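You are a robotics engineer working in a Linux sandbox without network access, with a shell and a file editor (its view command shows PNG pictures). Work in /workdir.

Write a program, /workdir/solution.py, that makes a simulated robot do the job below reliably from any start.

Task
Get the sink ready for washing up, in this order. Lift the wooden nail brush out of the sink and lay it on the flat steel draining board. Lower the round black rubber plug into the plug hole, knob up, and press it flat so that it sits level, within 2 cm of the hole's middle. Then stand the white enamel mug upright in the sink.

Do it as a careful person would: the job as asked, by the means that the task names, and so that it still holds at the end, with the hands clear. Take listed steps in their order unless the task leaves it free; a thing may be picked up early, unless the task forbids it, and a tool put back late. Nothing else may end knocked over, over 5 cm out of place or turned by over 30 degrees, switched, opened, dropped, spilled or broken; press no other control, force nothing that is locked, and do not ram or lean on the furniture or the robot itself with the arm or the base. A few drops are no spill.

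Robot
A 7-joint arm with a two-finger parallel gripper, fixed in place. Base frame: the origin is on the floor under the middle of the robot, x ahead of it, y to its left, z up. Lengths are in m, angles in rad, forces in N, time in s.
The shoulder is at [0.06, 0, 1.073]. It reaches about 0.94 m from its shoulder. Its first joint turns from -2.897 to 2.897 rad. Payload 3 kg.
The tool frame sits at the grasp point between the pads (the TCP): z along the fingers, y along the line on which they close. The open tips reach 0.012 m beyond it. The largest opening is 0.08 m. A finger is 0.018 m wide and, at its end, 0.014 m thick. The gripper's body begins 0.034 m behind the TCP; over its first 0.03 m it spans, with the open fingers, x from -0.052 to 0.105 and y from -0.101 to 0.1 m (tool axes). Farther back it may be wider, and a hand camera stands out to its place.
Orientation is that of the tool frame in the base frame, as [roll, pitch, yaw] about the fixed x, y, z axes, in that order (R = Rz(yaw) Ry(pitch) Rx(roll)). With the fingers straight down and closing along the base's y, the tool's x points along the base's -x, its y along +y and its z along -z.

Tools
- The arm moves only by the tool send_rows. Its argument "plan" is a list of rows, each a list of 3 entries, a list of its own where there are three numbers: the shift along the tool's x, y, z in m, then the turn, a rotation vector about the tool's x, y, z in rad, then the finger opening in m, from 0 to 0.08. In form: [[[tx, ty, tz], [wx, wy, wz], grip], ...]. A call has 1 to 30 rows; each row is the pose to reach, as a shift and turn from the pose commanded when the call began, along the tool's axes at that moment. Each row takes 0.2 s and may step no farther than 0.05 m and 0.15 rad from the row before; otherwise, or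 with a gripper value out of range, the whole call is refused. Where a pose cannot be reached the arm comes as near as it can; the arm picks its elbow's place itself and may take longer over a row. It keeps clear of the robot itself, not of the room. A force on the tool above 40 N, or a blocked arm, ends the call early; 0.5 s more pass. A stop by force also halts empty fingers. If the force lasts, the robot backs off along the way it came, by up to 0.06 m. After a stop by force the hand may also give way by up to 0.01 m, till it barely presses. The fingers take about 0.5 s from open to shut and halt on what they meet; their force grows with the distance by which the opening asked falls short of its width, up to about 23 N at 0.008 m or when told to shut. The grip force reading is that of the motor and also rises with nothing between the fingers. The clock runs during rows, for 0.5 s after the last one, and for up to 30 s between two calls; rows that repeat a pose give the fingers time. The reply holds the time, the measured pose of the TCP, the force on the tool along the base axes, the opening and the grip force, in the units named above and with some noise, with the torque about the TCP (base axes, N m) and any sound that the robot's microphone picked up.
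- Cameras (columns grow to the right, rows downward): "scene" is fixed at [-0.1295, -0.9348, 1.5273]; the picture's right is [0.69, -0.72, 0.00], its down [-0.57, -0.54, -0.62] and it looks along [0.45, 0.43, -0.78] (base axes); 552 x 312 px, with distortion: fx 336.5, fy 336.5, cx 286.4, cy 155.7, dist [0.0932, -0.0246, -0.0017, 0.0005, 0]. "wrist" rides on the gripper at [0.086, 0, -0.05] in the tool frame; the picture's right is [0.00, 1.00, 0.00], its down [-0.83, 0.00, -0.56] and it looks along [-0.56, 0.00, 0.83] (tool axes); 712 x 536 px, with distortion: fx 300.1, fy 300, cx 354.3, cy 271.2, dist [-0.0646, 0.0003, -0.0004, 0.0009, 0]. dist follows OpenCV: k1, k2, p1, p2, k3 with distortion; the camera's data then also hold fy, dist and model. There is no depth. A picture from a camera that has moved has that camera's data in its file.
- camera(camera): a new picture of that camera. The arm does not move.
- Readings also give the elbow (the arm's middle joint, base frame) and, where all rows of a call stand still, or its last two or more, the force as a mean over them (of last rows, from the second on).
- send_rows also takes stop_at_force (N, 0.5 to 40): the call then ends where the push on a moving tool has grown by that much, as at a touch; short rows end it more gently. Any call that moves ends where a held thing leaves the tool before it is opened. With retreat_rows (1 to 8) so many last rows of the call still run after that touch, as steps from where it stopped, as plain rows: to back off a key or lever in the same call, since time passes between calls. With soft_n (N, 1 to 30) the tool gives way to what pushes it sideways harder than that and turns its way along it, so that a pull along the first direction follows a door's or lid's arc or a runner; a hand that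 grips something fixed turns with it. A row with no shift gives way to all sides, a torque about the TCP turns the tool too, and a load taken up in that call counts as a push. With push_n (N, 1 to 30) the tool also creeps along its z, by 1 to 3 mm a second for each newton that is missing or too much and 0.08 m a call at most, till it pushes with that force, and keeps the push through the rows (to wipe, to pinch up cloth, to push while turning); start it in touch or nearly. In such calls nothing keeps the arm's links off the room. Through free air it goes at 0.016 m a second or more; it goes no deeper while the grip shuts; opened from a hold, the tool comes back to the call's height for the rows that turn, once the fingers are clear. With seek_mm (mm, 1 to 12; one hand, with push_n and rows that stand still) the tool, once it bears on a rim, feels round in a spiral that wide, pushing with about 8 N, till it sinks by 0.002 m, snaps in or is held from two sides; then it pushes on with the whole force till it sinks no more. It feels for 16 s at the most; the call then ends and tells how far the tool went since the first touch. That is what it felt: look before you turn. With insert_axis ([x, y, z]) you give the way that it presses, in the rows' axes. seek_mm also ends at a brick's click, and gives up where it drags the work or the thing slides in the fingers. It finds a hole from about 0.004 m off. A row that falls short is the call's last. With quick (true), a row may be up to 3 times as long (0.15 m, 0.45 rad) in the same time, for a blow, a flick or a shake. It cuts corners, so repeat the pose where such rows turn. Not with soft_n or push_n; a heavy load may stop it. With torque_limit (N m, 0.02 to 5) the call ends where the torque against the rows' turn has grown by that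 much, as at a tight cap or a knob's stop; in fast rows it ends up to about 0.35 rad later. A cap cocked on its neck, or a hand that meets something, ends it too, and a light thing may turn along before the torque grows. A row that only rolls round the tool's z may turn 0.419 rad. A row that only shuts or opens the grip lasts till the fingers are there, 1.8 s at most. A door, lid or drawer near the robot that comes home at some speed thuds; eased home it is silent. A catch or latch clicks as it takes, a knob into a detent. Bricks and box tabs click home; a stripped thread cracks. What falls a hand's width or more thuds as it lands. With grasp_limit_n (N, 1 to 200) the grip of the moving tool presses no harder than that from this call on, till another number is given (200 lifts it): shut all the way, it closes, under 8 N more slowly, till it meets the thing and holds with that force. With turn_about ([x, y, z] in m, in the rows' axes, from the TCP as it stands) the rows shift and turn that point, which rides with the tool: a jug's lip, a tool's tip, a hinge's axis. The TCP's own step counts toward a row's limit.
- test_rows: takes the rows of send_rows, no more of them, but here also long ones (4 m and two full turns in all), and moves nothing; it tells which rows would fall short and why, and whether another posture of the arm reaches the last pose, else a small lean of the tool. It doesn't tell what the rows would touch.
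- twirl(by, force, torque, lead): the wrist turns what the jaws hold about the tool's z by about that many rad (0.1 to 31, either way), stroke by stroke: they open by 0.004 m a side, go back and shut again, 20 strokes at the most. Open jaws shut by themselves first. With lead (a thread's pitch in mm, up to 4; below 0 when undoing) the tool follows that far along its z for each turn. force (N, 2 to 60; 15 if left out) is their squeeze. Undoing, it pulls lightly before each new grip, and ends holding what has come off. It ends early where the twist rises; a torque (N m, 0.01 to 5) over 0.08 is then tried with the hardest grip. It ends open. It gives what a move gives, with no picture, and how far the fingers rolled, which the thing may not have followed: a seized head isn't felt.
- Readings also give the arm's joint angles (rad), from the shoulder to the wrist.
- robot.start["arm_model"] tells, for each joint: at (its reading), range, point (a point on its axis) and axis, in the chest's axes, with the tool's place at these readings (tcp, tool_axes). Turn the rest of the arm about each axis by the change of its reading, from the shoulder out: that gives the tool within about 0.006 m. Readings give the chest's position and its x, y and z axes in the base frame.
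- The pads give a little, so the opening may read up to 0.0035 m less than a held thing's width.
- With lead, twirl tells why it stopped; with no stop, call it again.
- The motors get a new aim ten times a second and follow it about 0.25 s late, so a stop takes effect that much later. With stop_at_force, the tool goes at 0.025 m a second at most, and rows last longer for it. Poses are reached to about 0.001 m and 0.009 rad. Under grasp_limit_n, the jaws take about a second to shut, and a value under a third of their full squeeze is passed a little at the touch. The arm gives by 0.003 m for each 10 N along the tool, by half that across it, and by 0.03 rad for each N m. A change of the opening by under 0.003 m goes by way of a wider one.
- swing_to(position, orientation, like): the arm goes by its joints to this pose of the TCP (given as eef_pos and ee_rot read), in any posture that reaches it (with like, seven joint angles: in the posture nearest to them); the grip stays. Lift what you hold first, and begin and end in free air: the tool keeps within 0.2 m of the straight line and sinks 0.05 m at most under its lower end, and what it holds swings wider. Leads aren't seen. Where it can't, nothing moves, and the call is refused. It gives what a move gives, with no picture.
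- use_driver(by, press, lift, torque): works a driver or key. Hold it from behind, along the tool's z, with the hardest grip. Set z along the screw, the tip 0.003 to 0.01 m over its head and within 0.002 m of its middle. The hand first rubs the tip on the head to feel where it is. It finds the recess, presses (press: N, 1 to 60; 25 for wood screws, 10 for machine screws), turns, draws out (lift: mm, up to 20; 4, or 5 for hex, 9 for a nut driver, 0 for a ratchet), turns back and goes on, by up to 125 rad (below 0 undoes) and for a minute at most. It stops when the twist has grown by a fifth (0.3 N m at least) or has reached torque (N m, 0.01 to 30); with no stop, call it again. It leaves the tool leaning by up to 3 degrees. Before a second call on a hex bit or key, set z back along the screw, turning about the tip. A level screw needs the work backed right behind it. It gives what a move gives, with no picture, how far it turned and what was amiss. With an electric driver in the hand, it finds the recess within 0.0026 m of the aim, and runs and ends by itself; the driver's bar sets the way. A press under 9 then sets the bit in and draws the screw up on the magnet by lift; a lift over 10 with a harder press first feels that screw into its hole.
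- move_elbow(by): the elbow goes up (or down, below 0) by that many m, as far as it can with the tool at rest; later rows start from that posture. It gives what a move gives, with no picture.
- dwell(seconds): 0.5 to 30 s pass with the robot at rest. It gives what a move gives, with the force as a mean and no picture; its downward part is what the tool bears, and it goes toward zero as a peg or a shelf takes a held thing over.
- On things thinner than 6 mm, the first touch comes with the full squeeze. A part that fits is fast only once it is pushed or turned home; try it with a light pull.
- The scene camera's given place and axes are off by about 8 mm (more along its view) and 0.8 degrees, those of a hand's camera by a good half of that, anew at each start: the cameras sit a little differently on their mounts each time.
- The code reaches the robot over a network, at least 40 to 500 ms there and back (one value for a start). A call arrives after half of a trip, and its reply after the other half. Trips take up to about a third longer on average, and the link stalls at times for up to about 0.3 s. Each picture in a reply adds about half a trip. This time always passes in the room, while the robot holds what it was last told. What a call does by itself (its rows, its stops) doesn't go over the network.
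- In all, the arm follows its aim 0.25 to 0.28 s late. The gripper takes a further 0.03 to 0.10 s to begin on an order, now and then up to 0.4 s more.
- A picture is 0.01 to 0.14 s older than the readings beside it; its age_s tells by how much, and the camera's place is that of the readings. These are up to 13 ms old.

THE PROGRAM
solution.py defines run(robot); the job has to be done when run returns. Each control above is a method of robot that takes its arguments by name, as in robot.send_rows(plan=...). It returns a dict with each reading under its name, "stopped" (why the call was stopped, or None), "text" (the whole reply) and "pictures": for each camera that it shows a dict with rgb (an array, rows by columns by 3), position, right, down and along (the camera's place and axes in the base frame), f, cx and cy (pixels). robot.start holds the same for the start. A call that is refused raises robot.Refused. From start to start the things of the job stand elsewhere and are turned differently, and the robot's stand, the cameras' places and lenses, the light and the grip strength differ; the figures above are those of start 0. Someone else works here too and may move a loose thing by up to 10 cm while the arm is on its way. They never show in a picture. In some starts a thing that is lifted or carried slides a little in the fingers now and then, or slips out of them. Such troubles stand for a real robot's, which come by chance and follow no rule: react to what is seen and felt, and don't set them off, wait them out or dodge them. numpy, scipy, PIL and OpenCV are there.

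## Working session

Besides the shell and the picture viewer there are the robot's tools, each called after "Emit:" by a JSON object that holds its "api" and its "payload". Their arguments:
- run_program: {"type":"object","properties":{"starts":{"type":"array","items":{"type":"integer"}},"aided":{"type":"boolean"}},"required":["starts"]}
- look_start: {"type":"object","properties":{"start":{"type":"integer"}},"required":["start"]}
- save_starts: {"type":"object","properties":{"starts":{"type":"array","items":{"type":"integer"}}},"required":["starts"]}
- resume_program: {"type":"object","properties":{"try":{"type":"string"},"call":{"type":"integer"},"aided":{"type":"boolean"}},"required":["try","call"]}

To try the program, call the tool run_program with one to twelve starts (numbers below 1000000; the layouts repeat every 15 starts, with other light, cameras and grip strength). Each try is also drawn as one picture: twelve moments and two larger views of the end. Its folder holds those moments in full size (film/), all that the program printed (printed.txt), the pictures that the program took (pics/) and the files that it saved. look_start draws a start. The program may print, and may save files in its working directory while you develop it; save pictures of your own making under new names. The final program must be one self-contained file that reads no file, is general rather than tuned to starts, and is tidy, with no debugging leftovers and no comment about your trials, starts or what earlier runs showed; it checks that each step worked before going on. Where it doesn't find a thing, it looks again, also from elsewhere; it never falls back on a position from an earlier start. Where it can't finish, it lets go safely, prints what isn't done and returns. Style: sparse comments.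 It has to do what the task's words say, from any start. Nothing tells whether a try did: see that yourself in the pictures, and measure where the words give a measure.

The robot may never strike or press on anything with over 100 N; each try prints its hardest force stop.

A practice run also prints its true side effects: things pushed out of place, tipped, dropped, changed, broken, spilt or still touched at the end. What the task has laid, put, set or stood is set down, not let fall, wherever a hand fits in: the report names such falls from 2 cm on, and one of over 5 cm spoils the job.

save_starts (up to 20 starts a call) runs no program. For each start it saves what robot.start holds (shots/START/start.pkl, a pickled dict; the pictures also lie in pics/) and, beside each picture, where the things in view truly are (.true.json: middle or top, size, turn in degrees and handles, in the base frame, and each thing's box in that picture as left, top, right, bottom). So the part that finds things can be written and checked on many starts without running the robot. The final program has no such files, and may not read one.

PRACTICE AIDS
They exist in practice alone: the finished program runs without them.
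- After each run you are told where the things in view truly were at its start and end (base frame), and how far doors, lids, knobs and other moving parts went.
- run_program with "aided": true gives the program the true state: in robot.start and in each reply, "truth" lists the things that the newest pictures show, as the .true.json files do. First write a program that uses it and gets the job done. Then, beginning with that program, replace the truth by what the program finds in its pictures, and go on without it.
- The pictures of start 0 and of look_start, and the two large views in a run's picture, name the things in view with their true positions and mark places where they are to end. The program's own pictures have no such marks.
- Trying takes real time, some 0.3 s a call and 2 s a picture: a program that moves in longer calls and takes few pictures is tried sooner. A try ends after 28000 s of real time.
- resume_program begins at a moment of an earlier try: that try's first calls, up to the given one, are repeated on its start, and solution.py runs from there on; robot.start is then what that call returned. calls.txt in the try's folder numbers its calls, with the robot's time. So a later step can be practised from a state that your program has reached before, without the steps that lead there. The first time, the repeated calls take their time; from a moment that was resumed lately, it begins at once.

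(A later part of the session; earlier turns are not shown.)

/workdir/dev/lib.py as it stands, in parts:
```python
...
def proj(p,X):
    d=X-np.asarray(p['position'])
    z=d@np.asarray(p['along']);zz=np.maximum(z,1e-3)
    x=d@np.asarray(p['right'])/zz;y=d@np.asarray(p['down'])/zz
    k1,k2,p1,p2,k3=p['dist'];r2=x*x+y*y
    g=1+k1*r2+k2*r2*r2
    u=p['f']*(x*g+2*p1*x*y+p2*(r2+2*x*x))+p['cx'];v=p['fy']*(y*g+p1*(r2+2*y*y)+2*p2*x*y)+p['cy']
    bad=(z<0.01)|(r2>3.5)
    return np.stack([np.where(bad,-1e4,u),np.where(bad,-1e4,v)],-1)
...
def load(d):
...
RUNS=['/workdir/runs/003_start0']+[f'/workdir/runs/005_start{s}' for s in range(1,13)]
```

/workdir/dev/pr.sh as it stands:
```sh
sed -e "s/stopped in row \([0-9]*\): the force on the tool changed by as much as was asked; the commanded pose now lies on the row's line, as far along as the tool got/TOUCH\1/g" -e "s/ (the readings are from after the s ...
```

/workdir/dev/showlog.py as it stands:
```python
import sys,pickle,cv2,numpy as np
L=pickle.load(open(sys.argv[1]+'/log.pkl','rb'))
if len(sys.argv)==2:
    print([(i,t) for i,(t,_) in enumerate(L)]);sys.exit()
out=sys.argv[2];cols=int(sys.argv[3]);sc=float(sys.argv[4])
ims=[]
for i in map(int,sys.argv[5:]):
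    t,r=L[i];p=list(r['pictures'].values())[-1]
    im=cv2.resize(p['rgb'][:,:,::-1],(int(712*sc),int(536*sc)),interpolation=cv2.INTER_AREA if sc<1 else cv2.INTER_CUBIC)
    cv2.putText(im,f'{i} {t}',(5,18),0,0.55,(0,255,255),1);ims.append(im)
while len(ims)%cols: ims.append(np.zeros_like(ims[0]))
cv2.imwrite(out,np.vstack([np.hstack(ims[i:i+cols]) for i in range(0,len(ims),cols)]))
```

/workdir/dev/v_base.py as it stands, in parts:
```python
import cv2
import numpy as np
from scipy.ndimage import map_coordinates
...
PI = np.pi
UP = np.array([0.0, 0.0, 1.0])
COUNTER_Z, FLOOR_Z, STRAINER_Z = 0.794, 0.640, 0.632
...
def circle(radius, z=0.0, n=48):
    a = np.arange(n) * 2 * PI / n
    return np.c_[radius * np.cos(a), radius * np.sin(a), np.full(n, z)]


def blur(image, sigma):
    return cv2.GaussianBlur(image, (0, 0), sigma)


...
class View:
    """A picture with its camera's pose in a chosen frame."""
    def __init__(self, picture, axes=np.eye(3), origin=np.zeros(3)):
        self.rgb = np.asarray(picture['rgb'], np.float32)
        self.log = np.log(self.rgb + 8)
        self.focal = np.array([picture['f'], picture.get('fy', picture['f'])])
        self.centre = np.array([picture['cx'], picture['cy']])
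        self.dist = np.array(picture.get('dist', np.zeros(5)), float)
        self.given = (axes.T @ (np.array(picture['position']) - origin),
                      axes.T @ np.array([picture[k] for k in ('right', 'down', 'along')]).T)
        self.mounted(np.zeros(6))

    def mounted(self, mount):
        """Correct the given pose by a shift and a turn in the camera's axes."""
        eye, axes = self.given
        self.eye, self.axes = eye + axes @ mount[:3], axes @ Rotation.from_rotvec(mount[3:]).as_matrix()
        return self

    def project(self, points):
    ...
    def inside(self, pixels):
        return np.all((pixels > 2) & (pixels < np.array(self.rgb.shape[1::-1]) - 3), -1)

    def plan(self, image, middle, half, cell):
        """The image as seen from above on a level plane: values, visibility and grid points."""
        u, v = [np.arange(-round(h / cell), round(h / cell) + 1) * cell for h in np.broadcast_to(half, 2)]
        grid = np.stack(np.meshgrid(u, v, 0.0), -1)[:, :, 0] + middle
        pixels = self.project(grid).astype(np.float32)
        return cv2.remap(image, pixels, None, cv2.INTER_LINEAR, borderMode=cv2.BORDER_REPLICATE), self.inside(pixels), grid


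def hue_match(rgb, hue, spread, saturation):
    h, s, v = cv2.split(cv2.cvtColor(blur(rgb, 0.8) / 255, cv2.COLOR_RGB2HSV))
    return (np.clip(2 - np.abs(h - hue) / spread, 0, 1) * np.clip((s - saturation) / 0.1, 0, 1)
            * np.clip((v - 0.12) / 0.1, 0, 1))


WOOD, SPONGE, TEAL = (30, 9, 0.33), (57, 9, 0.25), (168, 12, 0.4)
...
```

View /tmp/z.png

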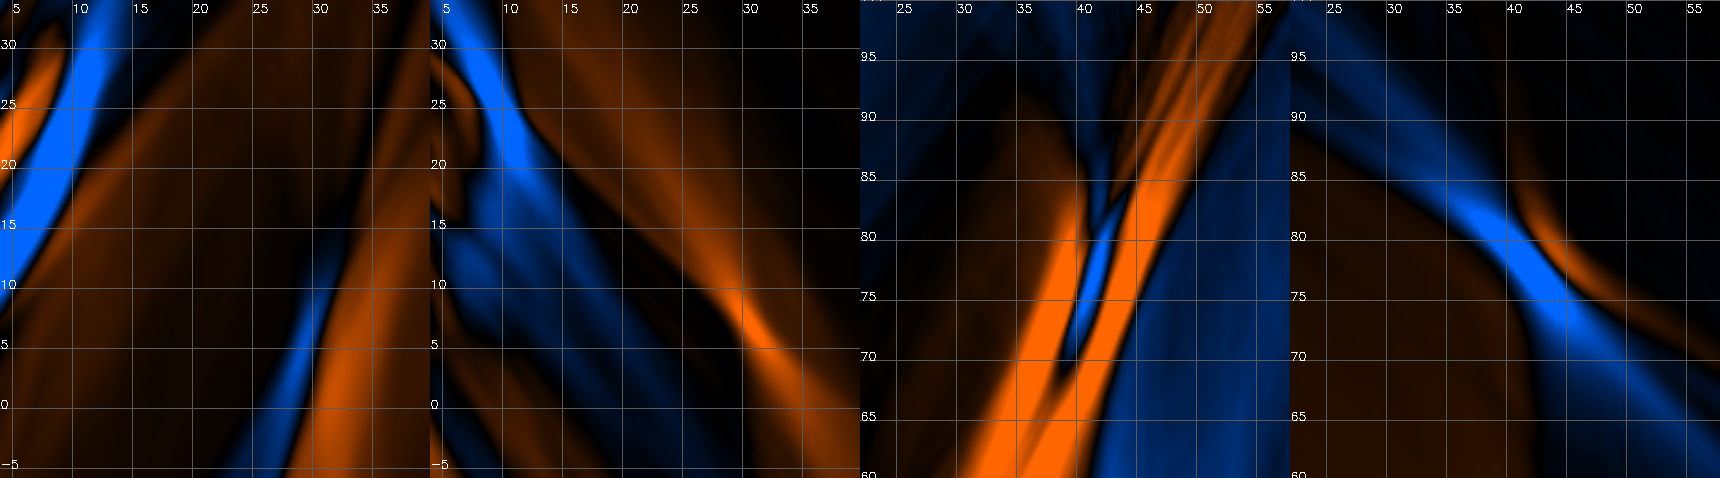

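View /tmp/l.png

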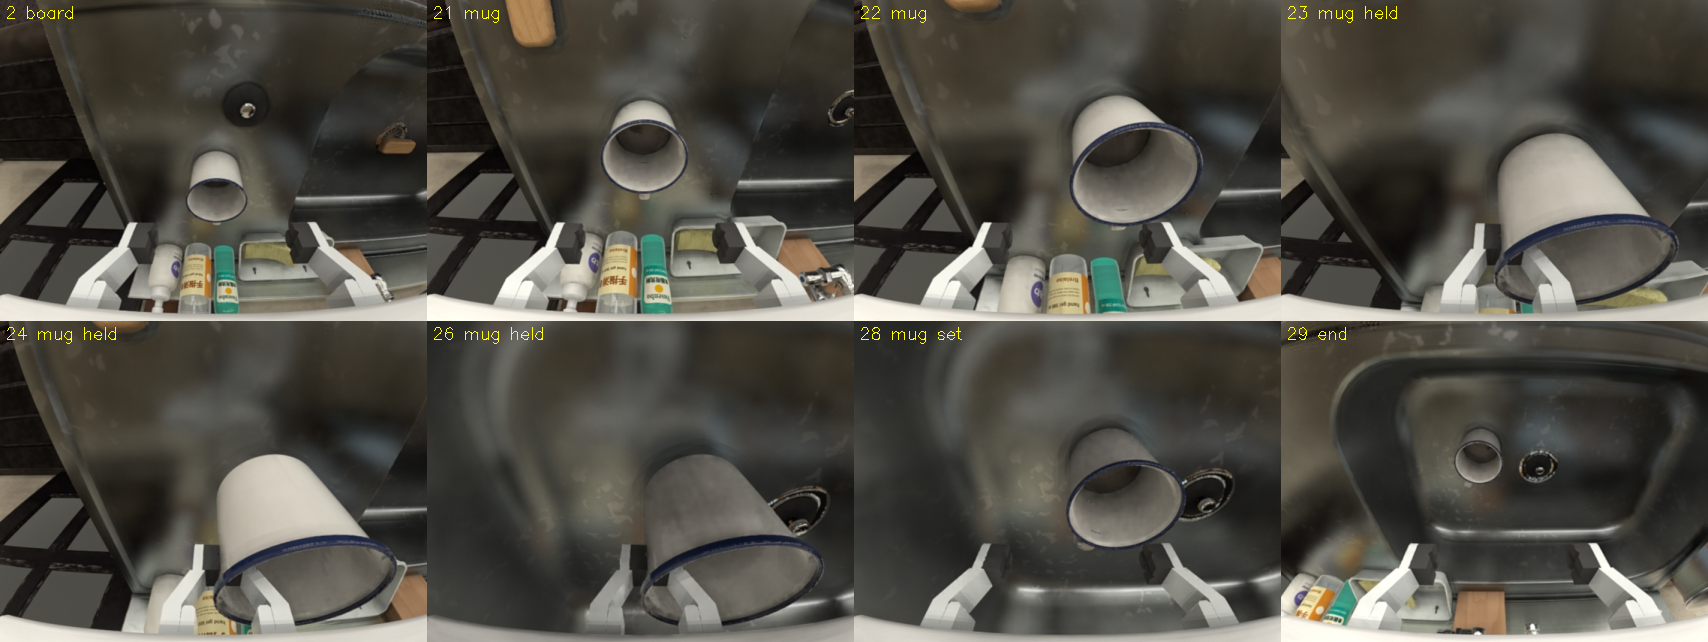

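```bash
cd /workdir/dev; python3 - <<'E'
s=open('v_base.py').read()
s=s.replace("""    def plan(self, image""","""    def sample(self, image, points):
        \"\"\"Values of the image where the points show, NaN where they do not.\"\"\"
        pixels = self.project(points)
        return map_coordinates(image, [pixels[..., 1], pixels[..., 0]], order=1, cval=np.nan)

    def step(self, image, points, outward):
        return self.sample(image, points + outward) - self.sample(image, points - outward)

    def passes(self, points, centres):
        \"\"\"How near the lines of sight to the points pass by the centres.\"\"\"
        return np.linalg.norm(np.cross(centres - self.eye, unit(points - self.eye)), axis=-1)

    def plan(self, image""")
s=s.replace("""        self.focal =""","""        self.grey = blur(self.log.mean(2), 0.7)
        self.blue = blur(self.log[..., 2] - self.log[..., 0], 0.8)
        self.wood = hue_match(self.rgb, *WOOD)
        self.focal =""")
s=s.replace("""def blur(""","""def unit(v):
    return v / np.linalg.norm(v, axis=-1, keepdims=True)


def blur(""")
s=s.replace("import cv2\n","import itertools\n\nimport cv2\n")
open('v_base.py','w').write(s)
E
cat > v_det.py <<'E'
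from v_base import *

BOARD = ((0.32, 0.68), (-0.26, 0.17), COUNTER_Z)
BASIN = ((-0.25, 0.25), (-0.17, 0.16), FLOOR_Z)


def soft(x, knee):
    """Squash towards -1..1; what is not seen counts as nothing."""
    return np.nan_to_num(x / (np.abs(x) + knee))


def average(values, weights):
    return (values * weights).sum(-1) / np.maximum(weights.sum(-1), 1)


def placed(poses, points):
    """Model points at poses (u, v, z, turn about u, v, z); also the directions' rotation."""
    return np.einsum('nij,pj->npi', Rotation.from_rotvec(poses[:, 3:]).as_matrix(), points)


def plug_score(view, poses, width, held=False):
    base, out = poses[:, None, :3], placed(poses, circle(1.0, n=40 if width < 0.002 else 20))
    up = placed(poses, UP[None])
    top, foot, knob = base + 0.008 * up + 0.0302 * out, base + 0.0302 * out, base + 0.0245 * up
    facing = (unit(view.eye - top) * out).sum(-1)
    clear = view.passes(top, knob) > 0.013
    if held:
        clear = (unit((view.eye - base) * [1, 1, 0]) * out).sum(-1) > -0.05
    side = facing * 0.008 > 1.5 * width
    edge = soft(view.step(view.grey, top, width * out), 0.15)
    rim = np.where(facing > 0, soft(view.step(view.grey, foot, width * out), 0.15), edge)
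    score = average(rim, clear) + 0.6 * (-edge * side * clear).sum(-1) / np.maximum(clear.sum(-1), 1)
    crown = soft(-view.step(view.grey, knob + 0.0095 * out, width * out), 0.4).mean(-1)
    rubber = base + 0.008 * up + 0.023 * out
    shade, bare = view.sample(view.grey, rubber), (view.passes(rubber, knob) > 0.014) & clear
    level = average(np.nan_to_num(shade, nan=5), bare)[:, None]
    blotchy = average(np.nan_to_num(np.abs(shade - level), nan=0.2), bare)
    shine = soft(view.sample(view.grey, knob + 0.006 * out) - level, 0.4).mean(-1)
    return score + (0 if held else 0.5 * crown) + 0.3 * shine - 2 * np.minimum(blotchy, 0.4)


def mug_score(view, poses, width):
    out = placed(poses, circle(1.0, n=40 if width < 0.002 else 20))
    rim = poses[:, None, :3] + placed(poses, 0.0785 * UP[None]) + 0.0418 * out
    band = np.mean([view.sample(view.blue, rim + k * width * out) for k in (-0.7, 0, 0.7)], 0)
    inner, outer = rim - (0.004 + width) * out, rim + (0.004 + width) * out
    bluer = band - np.maximum(view.sample(view.blue, inner), view.sample(view.blue, outer))
    darker = view.sample(view.grey, inner) - view.sample(view.grey, rim)
    return soft(bluer, 0.15).mean(-1) + 0.5 * soft(darker, 0.4).mean(-1)


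def brush_score(view, poses, width):
    normals = np.array([(0, s, 0) for s in (-1, 1) for _ in range(7)] + [(s, 0, 0) for s in (-1, 1) for _ in range(4)], float)
    along = np.r_[np.tile(np.linspace(-0.036, 0.036, 7), 2), np.tile(np.linspace(-0.009, 0.009, 4), 2)]
    outline = normals * [0.0465, 0.017, 0] + np.abs(normals[:, [1, 0, 2]]) * along[:, None]
    out, edge = placed(poses, normals), poses[:, None, :3] + placed(poses, outline)
    top = poses[:, None, :3] + placed(poses, outline * [0.7, 0.3, 0] + 0.033 * UP)
    edge = edge + UP * np.where(((view.eye - edge) * out).sum(-1, keepdims=True) > 0, 0.019, 0.031)
    steps = [np.nan_to_num(-view.step(view.wood, edge, w * out)).mean(-1) for w in (width, 0.006)]
    return 0.35 * sum(steps) + 0.3 * np.nan_to_num(view.sample(view.wood, top)).mean(-1)


def climb(score, pose, steps, halvings=5):
    """Pattern search over the parts of the pose whose steps are not zero."""
    moves = np.array(list(itertools.product(*[(0, -s, s) if s else (0,) for s in steps])))
    for _ in range(halvings):
        for _ in range(8):
            values = score(pose + moves)
            pose = pose + moves[values.argmax()]
            if values.argmax() == 0:
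                break
        moves = moves / 2
    return pose, values.max()


def find(view, score, area, yaws=(0.0,)):
    """Best pose of a thing that rests in the area, and its score."""
    cell = 0.004 if len(yaws) == 1 else 0.008
    grid = np.meshgrid(np.arange(*area[0], cell), np.arange(*area[1], cell), area[2], 0.0, 0.0, yaws)
    poses = np.stack(grid, -1).reshape(-1, 6)
    poses = poses[view.inside(view.project(poses[:, :3] + 0.03 * UP))]
    values = score(view, poses, 0.75 * cell) if len(poses) else []
    best = (None, 0.0)
    for _ in range(3 if len(poses) else 0):
        pose = poses[np.argmax(values)]
        values[np.linalg.norm(poses[:, :2] - pose[:2], axis=1) < 0.02] = -9
        width = min(0.0019, max(0.0006, np.linalg.norm(pose[:3] - view.eye) / view.focal[0] * 1.3))
        found = climb(lambda p: score(view, p, width), pose, [0.002, 0.002, 0, 0, 0, 0.1 * (len(yaws) > 1)])
        best = max(best, found, key=lambda f: f[1])
    return best
YAWS=np.arange(0, PI, PI / 10)
E
cat > t_det.py <<'E'
import sys,time,pickle
from lib import load,RUNS
import v_det as V,numpy as np
M=pickle.load(open('mounts.pkl','rb'))
name=sys.argv[1];fn={'plug':V.plug_score,'mug':V.mug_score,'brush':V.brush_score}[name]
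items=[(int(x[:-1]),x[-1]) for x in sys.argv[2].split(',')]
print(name,items);t0=time.time();n=0
for d in RUNS:
    L=load(d);row=[]
    for i,a in items:
        v=V.View(L[i][1]).mounted(M[d]);n+=1
        q,s=V.find(v,fn,V.BOARD if a in'bB' else V.BASIN,V.YAWS if name=='brush' else (0.,))
        if a in 'BS': row.append('%.2f'%s);continue
        if name not in L[i][2] or q is None: row.append('   --   %.2f'%s);continue
        c,yaw,_=L[i][2][name];e=(q[:2]-c[:2])*1000
        row.append('%5.1f %5.1f%s %.2f'%(*e,' %3.0f'%((np.degrees(q[5]-yaw)+90)%180-90) if name=='brush' else '',s))
    print(d[-2:],'|'.join(row))
print((time.time()-t0)/n)
E
python3 t_det.py plug 1b,2b,10b,11b,12b,3S,21B,29B > /tmp/a & (python3 t_det.py mug 1b,2b,21b,22b,28s,29s,3S,29B; python3 t_det.py brush 1s,3s,4s,5s,6s,10b,2B,20S) > /tmp/b; wait; cat /tmp/a /tmp/b
```

```text
plug [(1, 'b'), (2, 'b'), (10, 'b'), (11, 'b'), (12, 'b'), (3, 'S'), (21, 'B'), (29, 'B')]
t0  -1.0  -0.6 1.20| -0.1  -0.6 0.71|188.8 289.9 0.23|  0.1  -0.2 0.92| -0.1  -0.7 0.95|0.19|0.37|0.11
t1  -0.6  -1.4 1.15| -0.7  -1.1 0.55|  0.9  -1.8 1.01|  0.5  -0.9 1.01|  0.6  -0.7 0.99|0.22|0.20|0.19
t2  -1.6   1.7 1.09|  0.1   0.4 1.14|124.0 233.9 0.23|  0.9   0.4 0.77|  0.9   0.1 0.47|0.20|0.15|0.22
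t3  -0.2  -0.5 1.20| -1.1   1.9 0.41|  0.4  -1.5 0.86|  0.0   0.6 1.10| -0.1   0.9 0.82|0.16|0.12|0.30
t4  -1.5  -1.6 1.08| -2.0  -0.6 0.50|  2.3 302.3 0.09| -0.9  -0.7 0.92| -1.0  -0.2 0.98|0.24|0.05|0.18
t5  -0.5  -1.1 1.24|  0.1  -0.4 0.79|176.5 281.0 0.22|  0.1  -0.6 0.89|  0.5  -1.1 0.85|0.24|0.16|0.13
t6   0.4  -1.8 1.24| -0.2  -1.2 0.78|  0.1  -1.2 1.05| -0.1  -1.6 1.01| -0.1  -1.2 0.83|0.14|0.16|0.33
t7   0.0  -0.6 1.21| -1.0  -0.5 0.65|  0.4  -1.2 1.03|  0.1  -0.7 1.07|194.6 222.1 0.29|0.22|0.19|0.15
t8  -0.5  -1.5 1.06| -1.6  -0.7 0.51|-73.6 147.5 0.24|-96.4 196.4 0.36| -0.2  -0.2 0.41|0.19|0.45|0.29
t9  -0.9  -0.4 1.15| -0.9   0.2 0.67|-96.0 178.7 0.33| -0.7  -0.4 1.02| -0.5  -0.1 0.97|0.16|0.11|0.13
10  -0.8   0.5 1.16| -1.4  -1.1 1.00|-56.9  99.0 0.25| -0.5  -0.2 1.09| -0.5   0.0 1.08|0.19|0.36|0.24
11  -0.3  -0.1 1.18|  0.6   0.0 1.10|121.2 207.3 0.12|  0.3   1.0 0.59|  0.6   0.6 0.86|0.24|0.25|0.17
12  -0.1  -1.1 1.23|  0.1  -0.6 0.65|  1.0  -1.4 1.02|  0.6  -0.3 0.86|  0.5  -0.9 0.80|0.20|0.22|0.31
0.4472751571581914
mug [(1, 'b'), (2, 'b'), (21, 'b'), (22, 'b'), (28, 's'), (29, 's'), (3, 'S'), (29, 'B')]
t0  -2.6   2.6 0.48| -0.5   1.7 0.69| -0.0   1.3 0.73| -0.0   1.3 0.89| -0.4   1.2 0.79| -0.2   0.9 0.44|0.07|0.10
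t1  -0.1  -0.2 0.64| -0.7  -0.3 0.65| -0.2  -0.5 0.74|  0.2  -1.3 0.77| -0.9  -1.1 0.72| -0.5  -0.4 0.54|0.06|0.11
t2  -0.7   2.5 0.41|  0.5   1.9 0.66|  0.3   1.4 0.67|  0.5   1.5 0.74|  0.3   2.0 0.74| -0.1   1.7 0.38|0.05|0.10
t3   0.8  -0.0 0.63|  0.3   0.4 0.65|  0.2  -0.4 0.72|  0.1   0.1 0.79| -0.5  -1.2 0.77| -0.7  -1.9 0.39|0.05|0.10
t4   1.3  -1.6 0.43| -1.4  -0.9 0.37|  0.3  -1.7 0.73|  0.5  -1.5 0.71|  0.4  -1.2 0.78|  0.2  -1.2 0.41|0.06|0.13
t5   1.2   0.6 0.67|  1.3   0.2 0.68|  1.5  -0.5 0.72|  1.3  -0.4 0.83|-571.4   5.4 0.07|-529.8 -37.4 0.13|0.07|0.10
t6   2.6   1.3 0.52|  0.9   0.6 0.59|  0.3   0.2 0.60|  1.1   0.3 0.56|  0.3   0.1 0.49| -0.5  -0.3 0.37|0.06|0.16
t7   1.2   2.2 0.51| -0.2   1.4 0.52| -0.2   0.2 0.58| -0.4   0.5 0.60|  0.4   0.6 0.56|  0.6   0.5 0.30|0.06|0.09
t8 -148.5 260.0 0.08| -1.4  -0.4 0.73| -0.5  -0.4 0.62| -1.1  -0.5 0.60|-464.0 281.7 0.09|-647.0 127.1 0.11|0.08|0.09
t9 -42.1 -71.8 0.19| -1.3  -1.3 0.46| -1.2  -0.9 0.60| -1.0  -0.9 0.74| -1.5  -0.7 0.60| -1.0  -0.1 0.36|0.06|0.11
10  -4.1  -1.2 0.23| -2.2   0.0 0.75| -1.7  -0.6 0.74| -2.0  -0.5 0.75| -1.9   0.6 0.74| -2.0  -0.8 0.46|0.04|0.11
11  -0.1   0.2 0.65| -0.7  -0.4 0.62| -1.0  -0.6 0.74| -1.0  -0.6 0.72| -1.0  -0.0 0.70| -1.1   0.1 0.45|0.07|0.12
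12  -0.3  -0.3 0.54| -0.4  -0.8 0.56| -0.5  -1.4 0.55| -0.8  -1.5 0.51| -0.7  -0.9 0.59| -1.1  -1.2 0.30|0.08|0.11
0.2687614789375892
brush [(1, 's'), (3, 's'), (4, 's'), (5, 's'), (6, 's'), (10, 'b'), (2, 'B'), (20, 'S')]
t0  -0.1   0.3   4 0.84| -1.0  -0.2   0 0.91|  0.0   1.2   0 0.87| -0.2   0.3   0 0.89| -2.1  -0.0   0 0.84|  0.7   0.5   0 0.94|0.00|0.04
t1   0.2  -0.8   1 0.80| -0.2  -0.5   0 0.82|  0.2   0.5   0 0.85| -0.7  -0.2   0 0.80| -0.8  -0.3   0 0.75|  0.6  -0.3   0 0.94|0.00|0.04
t2  -1.5   2.6  -0 0.71| -1.2   2.0  -0 0.75|  0.3  -2.5   0 0.77|  1.3   0.2  -1 0.79| -3.1  -1.2  -0 0.78|  0.1   1.1  -1 0.87|0.08|0.13
t3   1.3   0.3   3 0.81| -0.2   2.2   0 0.84|  0.2  -1.8   0 0.83| -2.5   0.3   0 0.81| -2.7   0.6   0 0.77|  0.1   0.8   0 0.89|0.02|0.04
t4  -0.6   1.6   0 0.81| -0.7   1.8   0 0.80| -0.2   0.6   0 0.86| -5.8   1.2   1 0.59|  0.5   0.3   0 0.83| -0.5   0.8   0 0.91|0.01|0.05
t5  -1.5   1.8   0 0.81|  0.1   2.4   0 0.80|  0.1   0.6   0 0.83|  0.9   0.1  -1 0.77| -2.2   0.1   1 0.77|  1.0  -0.2   1 0.86|0.09|0.08
t6   2.0   0.6   4 0.77|  0.1   1.8  -1 0.76|  0.1  -3.2   0 0.82| -8.6   2.9   0 0.76| -4.6   0.6  -1 0.75|  0.8   0.7   0 0.84|0.00|0.07
t7  -1.7   2.4   1 0.73| -1.9   2.8   2 0.75|  0.0   1.3   0 0.77| -3.4   1.1   0 0.79| -4.1  -0.9  -0 0.77|  1.6  -1.5  -0 0.81|0.06|0.08
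t8   1.4   0.8   0 0.85| -0.2   1.6   0 0.91|  0.5   0.8   0 0.87|  1.1  -0.4   1 0.63|  1.1   0.4   1 0.87|  0.4   0.4   0 0.95|0.00|0.03
t9  -2.4   4.1   0 0.70| -1.8   3.3   2 0.71| -0.9  -2.6  -0 0.72|  1.4  -1.7   1 0.78| -2.6  -1.6   0 0.78|  1.1   1.5   0 0.82|0.25|0.12
10   0.0   0.6   0 0.81| -0.5   1.8   1 0.80| -0.1  -2.2   0 0.80|  1.0  -1.9   0 0.82| -2.6  -0.1   1 0.83| -0.1   0.8   0 0.89|0.03|0.06
11  -1.2   0.8   0 0.84| -1.1   2.0   0 0.82| -0.3   1.6   1 0.85|  1.0   1.3  -1 0.82| -3.2   1.6   1 0.80|  0.5   0.6   0 0.89|0.03|0.05
12  -0.1   2.5   1 0.78| -1.1   2.1   1 0.80| -0.1  -2.2   0 0.80|  0.0   0.2   1 0.82|  0.0   1.3   0 0.80|  0.6   0.6   1 0.86|0.04|0.07
0.9592435520428878
```

```bash
cd /workdir/dev; for s in 5 8; do bash pr.sh ../runs/005_start$s | tail -26 | cut -c1-190 | head -14; done; cat > z4.py <<'E'
from lib import *
import v_det as V,sys
M=pickle.load(open('mounts.pkl','rb'))
r=[]
for k,i in((1,2),(3,2),(4,2),(8,2),(8,11),(8,12),(2,12),(7,12),(11,11),(12,2),(8,1),(0,2)):
    d=RUNS[k];L=load(d);p=mounted(L[i][1],M[d]);c=L[i][2]['plug'][0]
    uv=proj(p,c);dist=np.linalg.norm(c-p['position']);h=int(300*0.06/dist)
    im=cv2.resize(cv2.getRectSubPix(p['rgb'],(2*h,2*h),tuple(map(float,uv))),(280,280),interpolation=cv2.INTER_CUBIC)
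    im=(255*(im/255.)**0.6).astype(np.uint8);cv2.putText(im,f"{k} {i}",(3,14),0,0.45,(255,255,0),1);r.append(im[...,::-1])
cv2.imwrite('/tmp/z.png',np.vstack([np.hstack(r[:6]),np.hstack(r[6:])]))
E
python3 z4.py; python3 showlog.py ../runs/005_start5 /tmp/l1.png 4 0.6 21 22 23 24;python3 showlog.py ../runs/005_start8 /tmp/l2.png 4 0.6 21 22 23 24; python3 -c "
import cv2,numpy as np
a=[cv2.imread(f)[:,:1680] for f in('/tmp/z.png','/tmp/l1.png','/tmp/l2.png')];cv2.imwrite('/tmp/z.png',np.vstack(a))"
```

```text
94.3 [ 0.   -0.06  0.74] [-4.000e-04 -5.900e-02  7.397e-01] None F [0.7, 0.2, -0.6] M [0.01, 0.05, -0.01] op 0.0799 0.1 
   snap plug done [('rush', [0.391, 0.051, 0.811], 180.0, 0), ('plug', [-0.0, -0.011, 0.646], -47.0, 0), (' mug', [0.548, -0.023, 0.834], -86.0, 0)]
98.1 [ 0.2  -0.08  0.93] [ 0.1987 -0.0808  0.9304] None F [-0.4, 0.6, -0.5] M [-0.01, 0.03, -0.02] op 0.0799 0.0 
102.2 [ 0.548 -0.043  0.97 ] [ 0.5496 -0.0438  0.9712] None F [-0.3, 0.9, -0.1] M [0.03, -0.02, 0.02] op 0.0799 0.0 
   snap mug [('rush', [0.391, 0.051, 0.811], 180.0, 0), ('plug', [-0.0, -0.011, 0.646], -47.0, 0), (' mug', [0.548, -0.023, 0.834], -86.0, 0)]
104.4 [ 0.508 -0.023  0.91 ] [ 0.5077 -0.0232  0.9094] None F [-0.7, -0.3, -0.3] M [-0.02, 0.01, -0.01] op 0.0799 0.0 
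   snap mug [('rush', [0.391, 0.051, 0.811], 180.0, 0), ('plug', [-0.0, -0.011, 0.646], -47.0, 0), (' mug', [0.548, -0.023, 0.834], -86.0, 0)]
105.9 [ 0.508 -0.023  0.9  ] [ 0.5076 -0.0225  0.8996] None F [-0.5, 0.0, 0.5] M [0.01, -0.04, 0.0] op 0.0347 0.0 
107.2 [ 0.508 -0.023  0.857] [ 0.5079 -0.0201  0.8815] stopped in row 4: the force on the tool passed its limit at 45 N F [0.5, 0.0, -1.6] M [0.02, 0.1, 0.0] op 0.0359 0.0 
108.7 [ 0.5079 -0.0201  0.8815] [ 0.5078 -0.0188  0.8862] None F [0.9, 1.1, 3.3] M [0.0, 0.03, -0.01] op 0.0001 21.2 
   snap mug held [('rush', [0.391, 0.051, 0.811], 180.0, 0), ('plug', [-0.0, -0.011, 0.646], -47.0, 0), (' mug', [0.566, -0.017, 0.834], -82.0, 0)]
110.7 [ 0.5078 -0.0188  0.9412] [ 0.509  -0.0193  0.9393] None F [-0.1, 0.3, 0.7] M [0.01, 0.01, 0.01] op 0.0001 21.2 
   snap mug held [('rush', [0.391, 0.051, 0.811], 180.0, 0), ('plug', [-0.0, -0.011, 0.646], -47.0, 0), (' mug', [0.566, -0.017, 0.834], -81.0, 0)]
115.4 [ 0.1   -0.06   0.912] [ 0.0999 -0.06    0.9115] None F [0.1, 0.0, 0.3] M [-0.02, 0.0, -0.02] op 0.0001 21.1 
88.2 [ 0.   -0.06  0.74] [-0.     -0.0602  0.7394] None F [0.9, 0.9, -0.7] M [0.01, 0.01, 0.03] op 0.0801 0.1 
   snap plug done [('rush', [0.51, 0.049, 0.811], -180.0, 0), ('plug', [-0.0, -0.012, 0.646], -162.0, 0), (' mug', [0.594, -0.187, 0.834], 114.0, 0)]
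91.7 [ 0.2  -0.08  0.93] [ 0.1987 -0.0799  0.9317] None F [-0.4, 0.5, 0.6] M [-0.01, 0.01, 0.02] op 0.0801 0.0 
96.1 [ 0.594 -0.207  0.97 ] [ 0.5951 -0.2077  0.9686] None F [0.1, 0.4, -0.1] M [-0.01, 0.02, 0.01] op 0.0801 0.0 
   snap mug [('rush', [0.51, 0.049, 0.811], -180.0, 0), ('plug', [-0.0, -0.012, 0.646], -162.0, 0), (' mug', [0.594, -0.187, 0.834], 114.0, 0)]
97.8 [ 0.634 -0.187  0.91 ] [ 0.6334 -0.1866  0.9091] None F [-1.2, 0.4, 0.6] M [0.01, 0.0, 0.0] op 0.0801 0.0 
   snap mug [('rush', [0.51, 0.049, 0.811], -180.0, 0), ('plug', [-0.0, -0.012, 0.646], -162.0, 0), (' mug', [0.594, -0.187, 0.834], 114.0, 0)]
99.0 [ 0.634 -0.187  0.9  ] [ 0.634  -0.1875  0.9006] None F [-0.2, 0.0, 0.6] M [0.03, 0.01, -0.01] op 0.0349 0.0 
100.2 [ 0.634 -0.187  0.857] [ 0.6437 -0.1849  0.884 ] stopped in row 4: the force on the tool passed its limit at 44 N F [-1.0, -0.5, 0.9] M [0.0, 0.01, 0.0] op 0.0378 0.1 
101.6 [ 0.6437 -0.1849  0.884 ] [ 0.6436 -0.1849  0.8831] None F [-1.1, -0.5, 1.6] M [0.12, 0.0, 0.02] op 0.0069 36.3 
   snap mug held [('rush', [0.51, 0.049, 0.811], -180.0, 0), ('plug', [-0.0, -0.012, 0.646], -162.0, 0), (' mug', [0.591, -0.189, 0.834], 109.0, 1)]
103.2 [ 0.6436 -0.1849  0.9381] [ 0.6434 -0.1844  0.9376] None F [-0.5, 0.2, -0.6] M [-0.02, 0.02, 0.01] op 0.0 29.0 
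   snap mug held [('rush', [0.51, 0.049, 0.811], -180.0, 0), ('plug', [-0.0, -0.012, 0.646], -162.0, 0), (' mug', [0.652, -0.189, 0.837], 105.0, 10)]
104.1 [ 0.18  -0.06   0.912] [ 0.6432 -0.1841  0.9374] stopped in row 1: the held thing left the tool; the commanded pose is now the measured one F [0.7, -0.1, -0.5] M [0.01, 0.02, 0.05] op 
```

View /tmp/z.png

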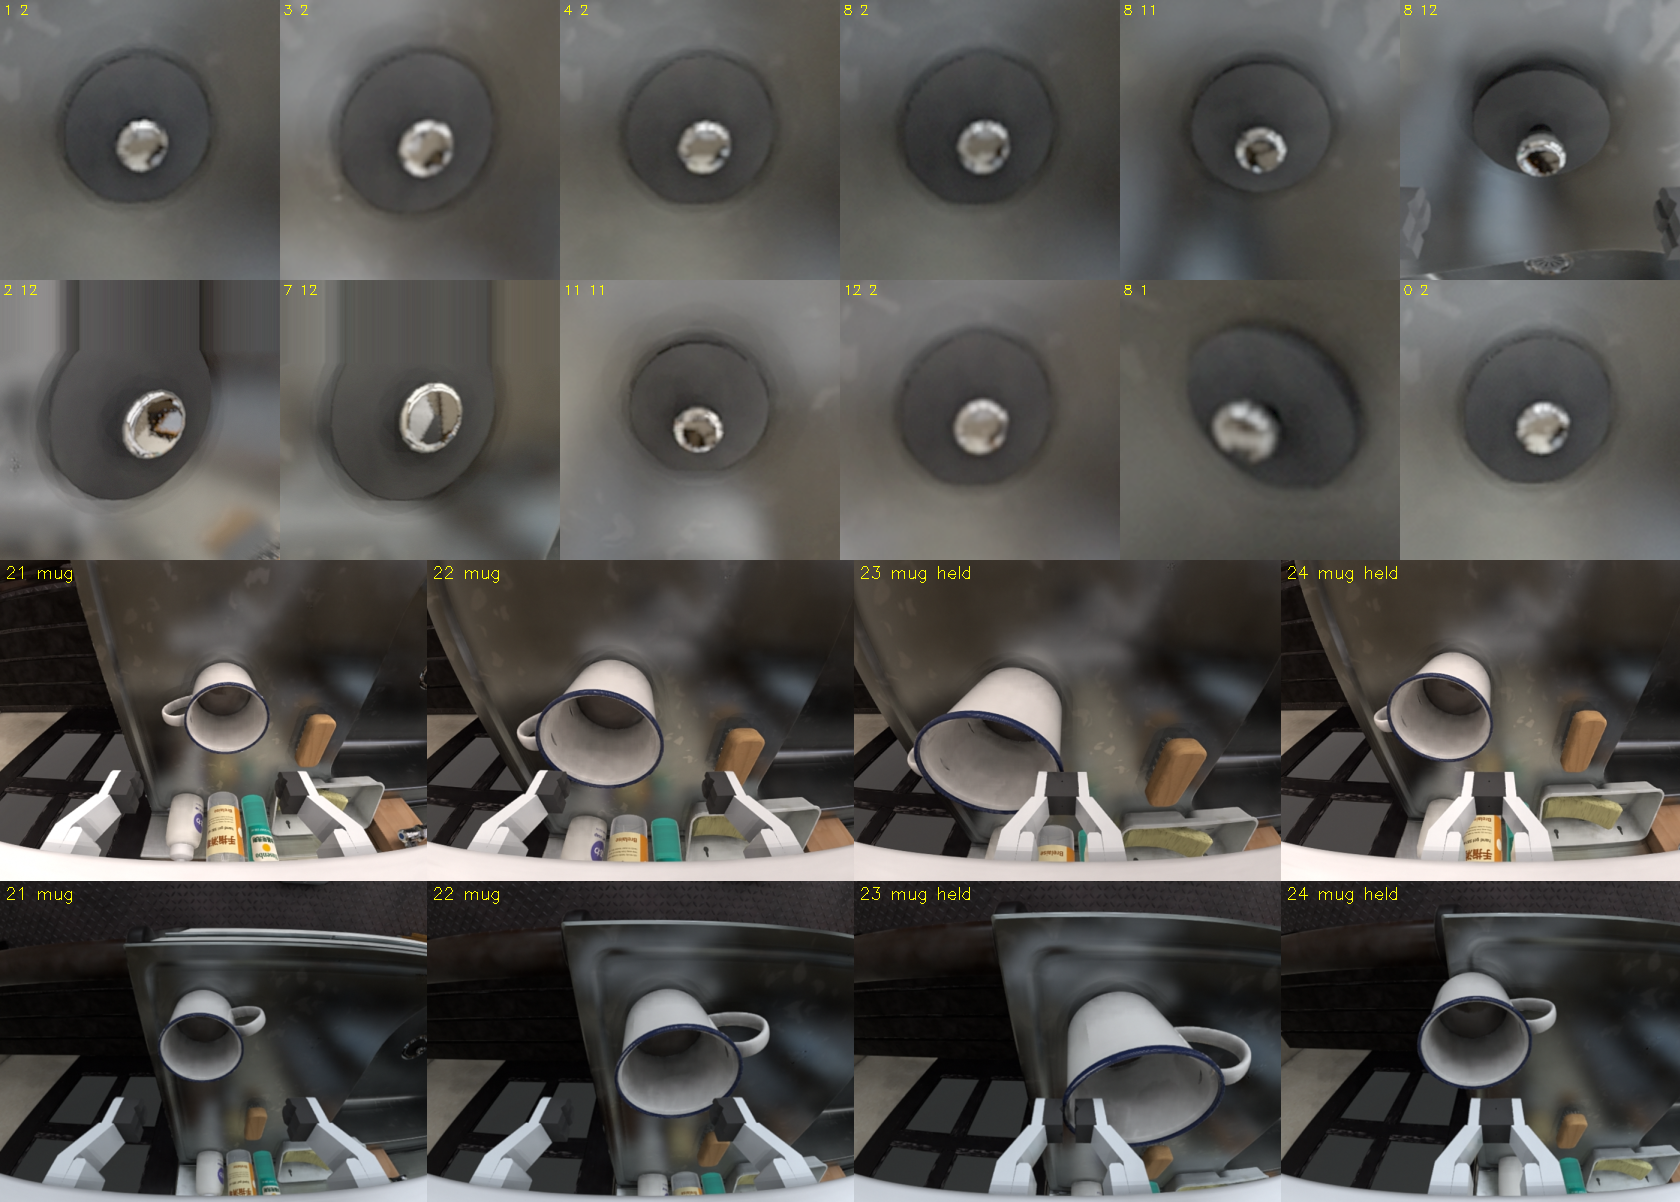

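```bash
cd /workdir/dev; python3 - <<'E'
s=open('v_det.py').read()
a=s.index("def plug_score");b=s.index("def mug_score")
s=s[:a]+'''def plug_score(view, poses, width, held=False):
    base, out = poses[:, None, :3], placed(poses, circle(1.0, n=48 if width < 0.002 else 16))
    up = placed(poses, UP[None])
    top, foot, knob = base + 0.008 * up + 0.0302 * out, base + 0.0302 * out, base + KZ * up
    facing = (unit(view.eye - top) * out).sum(-1)
    clear = view.passes(top, knob) > 0.013
    if held:
        clear = (unit((view.eye - base) * [1, 1, 0]) * out).sum(-1) > -0.05
    edge = soft(view.step(view.grey, top, width * out), 0.15)
    outline = np.where(facing > 0, soft(view.step(view.grey, foot, width * out), 0.15), edge)
    edges = average(outline - 0.6 * edge * (facing * 0.008 > 1.5 * width), clear)
    rubber = base + 0.008 * up + 0.023 * out
    shade, bare = view.sample(view.grey, rubber), (view.passes(rubber, knob) > 0.014) & clear
    level = average(np.nan_to_num(shade, nan=5), bare)[:, None]
    blotchy = average(np.nan_to_num(np.abs(shade - level), nan=0.2), bare)
    crown = soft(-view.step(view.grey, knob + KR * out, width * out), 0.4).mean(-1)
    shine = soft(view.sample(view.grey, knob + 0.0075 * out) - level, 0.4).mean(-1)
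    return 0.6 * edges + (0 if held else 0.6 * crown) + 0.5 * shine - 2 * np.minimum(blotchy, 0.4)
KZ=0.0245;KR=0.0095

'''+s[b:]
s=s.replace("range(3 if len","range(4 if len")
open('v_det.py','w').write(s)
E
python3 t_det.py plug 1b,2b,10b,11b,12b > /tmp/a & python3 t_det.py plug 3S,4S,20B,21B,22B,29B,28B > /tmp/b; wait; paste /tmp/a /tmp/b
```

```text
plug [(1, 'b'), (2, 'b'), (10, 'b'), (11, 'b'), (12, 'b')]	plug [(3, 'S'), (4, 'S'), (20, 'B'), (21, 'B'), (22, 'B'), (29, 'B'), (28, 'B')]
t0  -1.0  -0.4 1.08| -0.5  -0.2 0.79|-33.7 297.7 0.17|  0.0  -0.2 0.91| -0.2  -0.7 0.85	t0 0.19|0.33|0.00|0.48|0.40|0.17|0.00
t1  -0.7  -1.6 1.03| -0.4  -0.8 0.70| -0.5  -0.8 0.82|  0.4  -0.7 0.98|  0.6  -0.6 0.88	t1 0.17|0.26|0.00|0.29|0.40|0.37|0.18
t2  -1.1   1.5 0.95|  0.3   0.7 1.06|-85.5 248.9 0.16|  0.6   1.3 0.78|  0.9   0.5 0.58	t2 0.19|0.40|0.00|0.25|0.27|0.35|0.00
t3  -0.3  -0.4 1.11| -1.2   1.5 0.64|  0.7  -0.8 0.82|  0.0   0.7 1.03| -0.2   1.0 0.74	t3 0.17|0.27|0.00|0.17|0.42|0.36|0.00
t4  -1.7  -1.3 1.00| -1.4  -0.3 0.65| 80.7 303.4 0.20| -1.2  -0.2 0.88| -0.8   0.2 0.81	t4 0.19|0.25|0.00|0.19|0.25|0.33|0.00
t5  -0.6  -0.7 1.14|  0.1   0.0 0.86|-39.0 296.6 0.19|  0.1  -0.4 0.89|  0.6  -0.6 0.69	t5 0.41|0.25|0.00|0.32|0.28|0.41|0.00
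t6   0.5  -1.6 1.12| -0.5  -0.8 0.84| -0.4  -1.1 0.85| -0.1  -1.3 0.97|  0.1  -1.2 0.78	t6 0.16|0.39|0.00|0.23|0.34|0.39|0.00
t7   0.0  -0.4 1.09| -0.4  -0.5 0.78|  0.1  -1.1 0.84|  0.0  -0.6 1.00|236.6 303.8 0.40	t7 0.22|0.33|0.00|0.27|0.39|0.22|0.00
t8  -0.7  -1.1 0.98|  0.0  -0.5 0.64|-73.4 147.3 0.32|-96.8 198.3 0.45| -0.9  -0.7 0.48	t8 0.17|0.28|0.00|0.53|0.43|0.24|0.36
t9  -0.7  -0.1 1.05| -1.1   0.3 0.77|-96.1 178.9 0.43| -0.6  -0.1 0.97| -0.4   0.1 0.87	t9 0.13|0.24|0.00|0.18|0.22|0.32|0.17
10  -0.7   0.5 1.07| -1.2  -0.5 0.94|-58.9  99.4 0.37| -0.6   0.0 1.03| -0.4   0.1 0.95	10 0.20|0.35|0.00|0.44|0.42|0.30|0.00
11  -0.8  -0.3 1.00|  0.6   0.0 1.04|121.9 204.4 0.11|  0.2   0.8 0.78|  0.4   0.8 0.85	11 0.48|0.30|0.00|0.36|0.33|0.12|0.00
12  -0.1  -0.9 1.12|  0.3  -0.4 0.76|  0.9  -1.2 0.85|  0.6  -0.2 0.88|  0.5  -0.8 0.66	12 0.27|0.24|0.00|0.37|0.37|0.35|0.00
0.4191548604231614	0.3020742830339369
```

```bash
cd /workdir/dev; cat > z5.py <<'E'
from lib import *
import v_det as V,sys
M=pickle.load(open('mounts.pkl','rb'))
r=[]
for k,i,a in((8,21,'b'),(0,21,'b'),(11,3,'s'),(8,11,'b'),(2,4,'s'),(3,22,'b'),(10,21,'b'),(5,29,'b'),(9,10,'b'),(5,3,'s'),(7,12,'b'),(6,4,'s')):
    d=RUNS[k];L=load(d);v=V.View(L[i][1]).mounted(M[d]);q,s=V.find(v,V.plug_score,V.BOARD if a=='b' else V.BASIN)
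    im=L[i][1]['rgb'].copy();c=q[:3]
    for P in(V.circle(0.0302,0.008),V.circle(0.0095,0.0245)):
        for x in v.project(c+P)[::2]: cv2.circle(im,tuple(np.round(x).astype(int).tolist()),0,(255,0,0))
    uv=v.project(c);dist=np.linalg.norm(c-v.eye);h=int(300*0.07/dist)
    im=cv2.resize(cv2.getRectSubPix(im,(2*h,2*h),tuple(map(float,np.clip(uv,0,700)))),(280,280),interpolation=cv2.INTER_CUBIC)
    im=(255*(im/255.)**0.6).astype(np.uint8);cv2.putText(im,f"{k} {i} {s:.2f} {c[:2].round(2)}",(3,14),0,0.45,(255,255,0),1);r.append(im[...,::-1])
cv2.imwrite('/tmp/z.png',np.vstack([np.hstack(r[:6]),np.hstack(r[6:])]))
E
python3 z5.py
```

```text
(no output)
```

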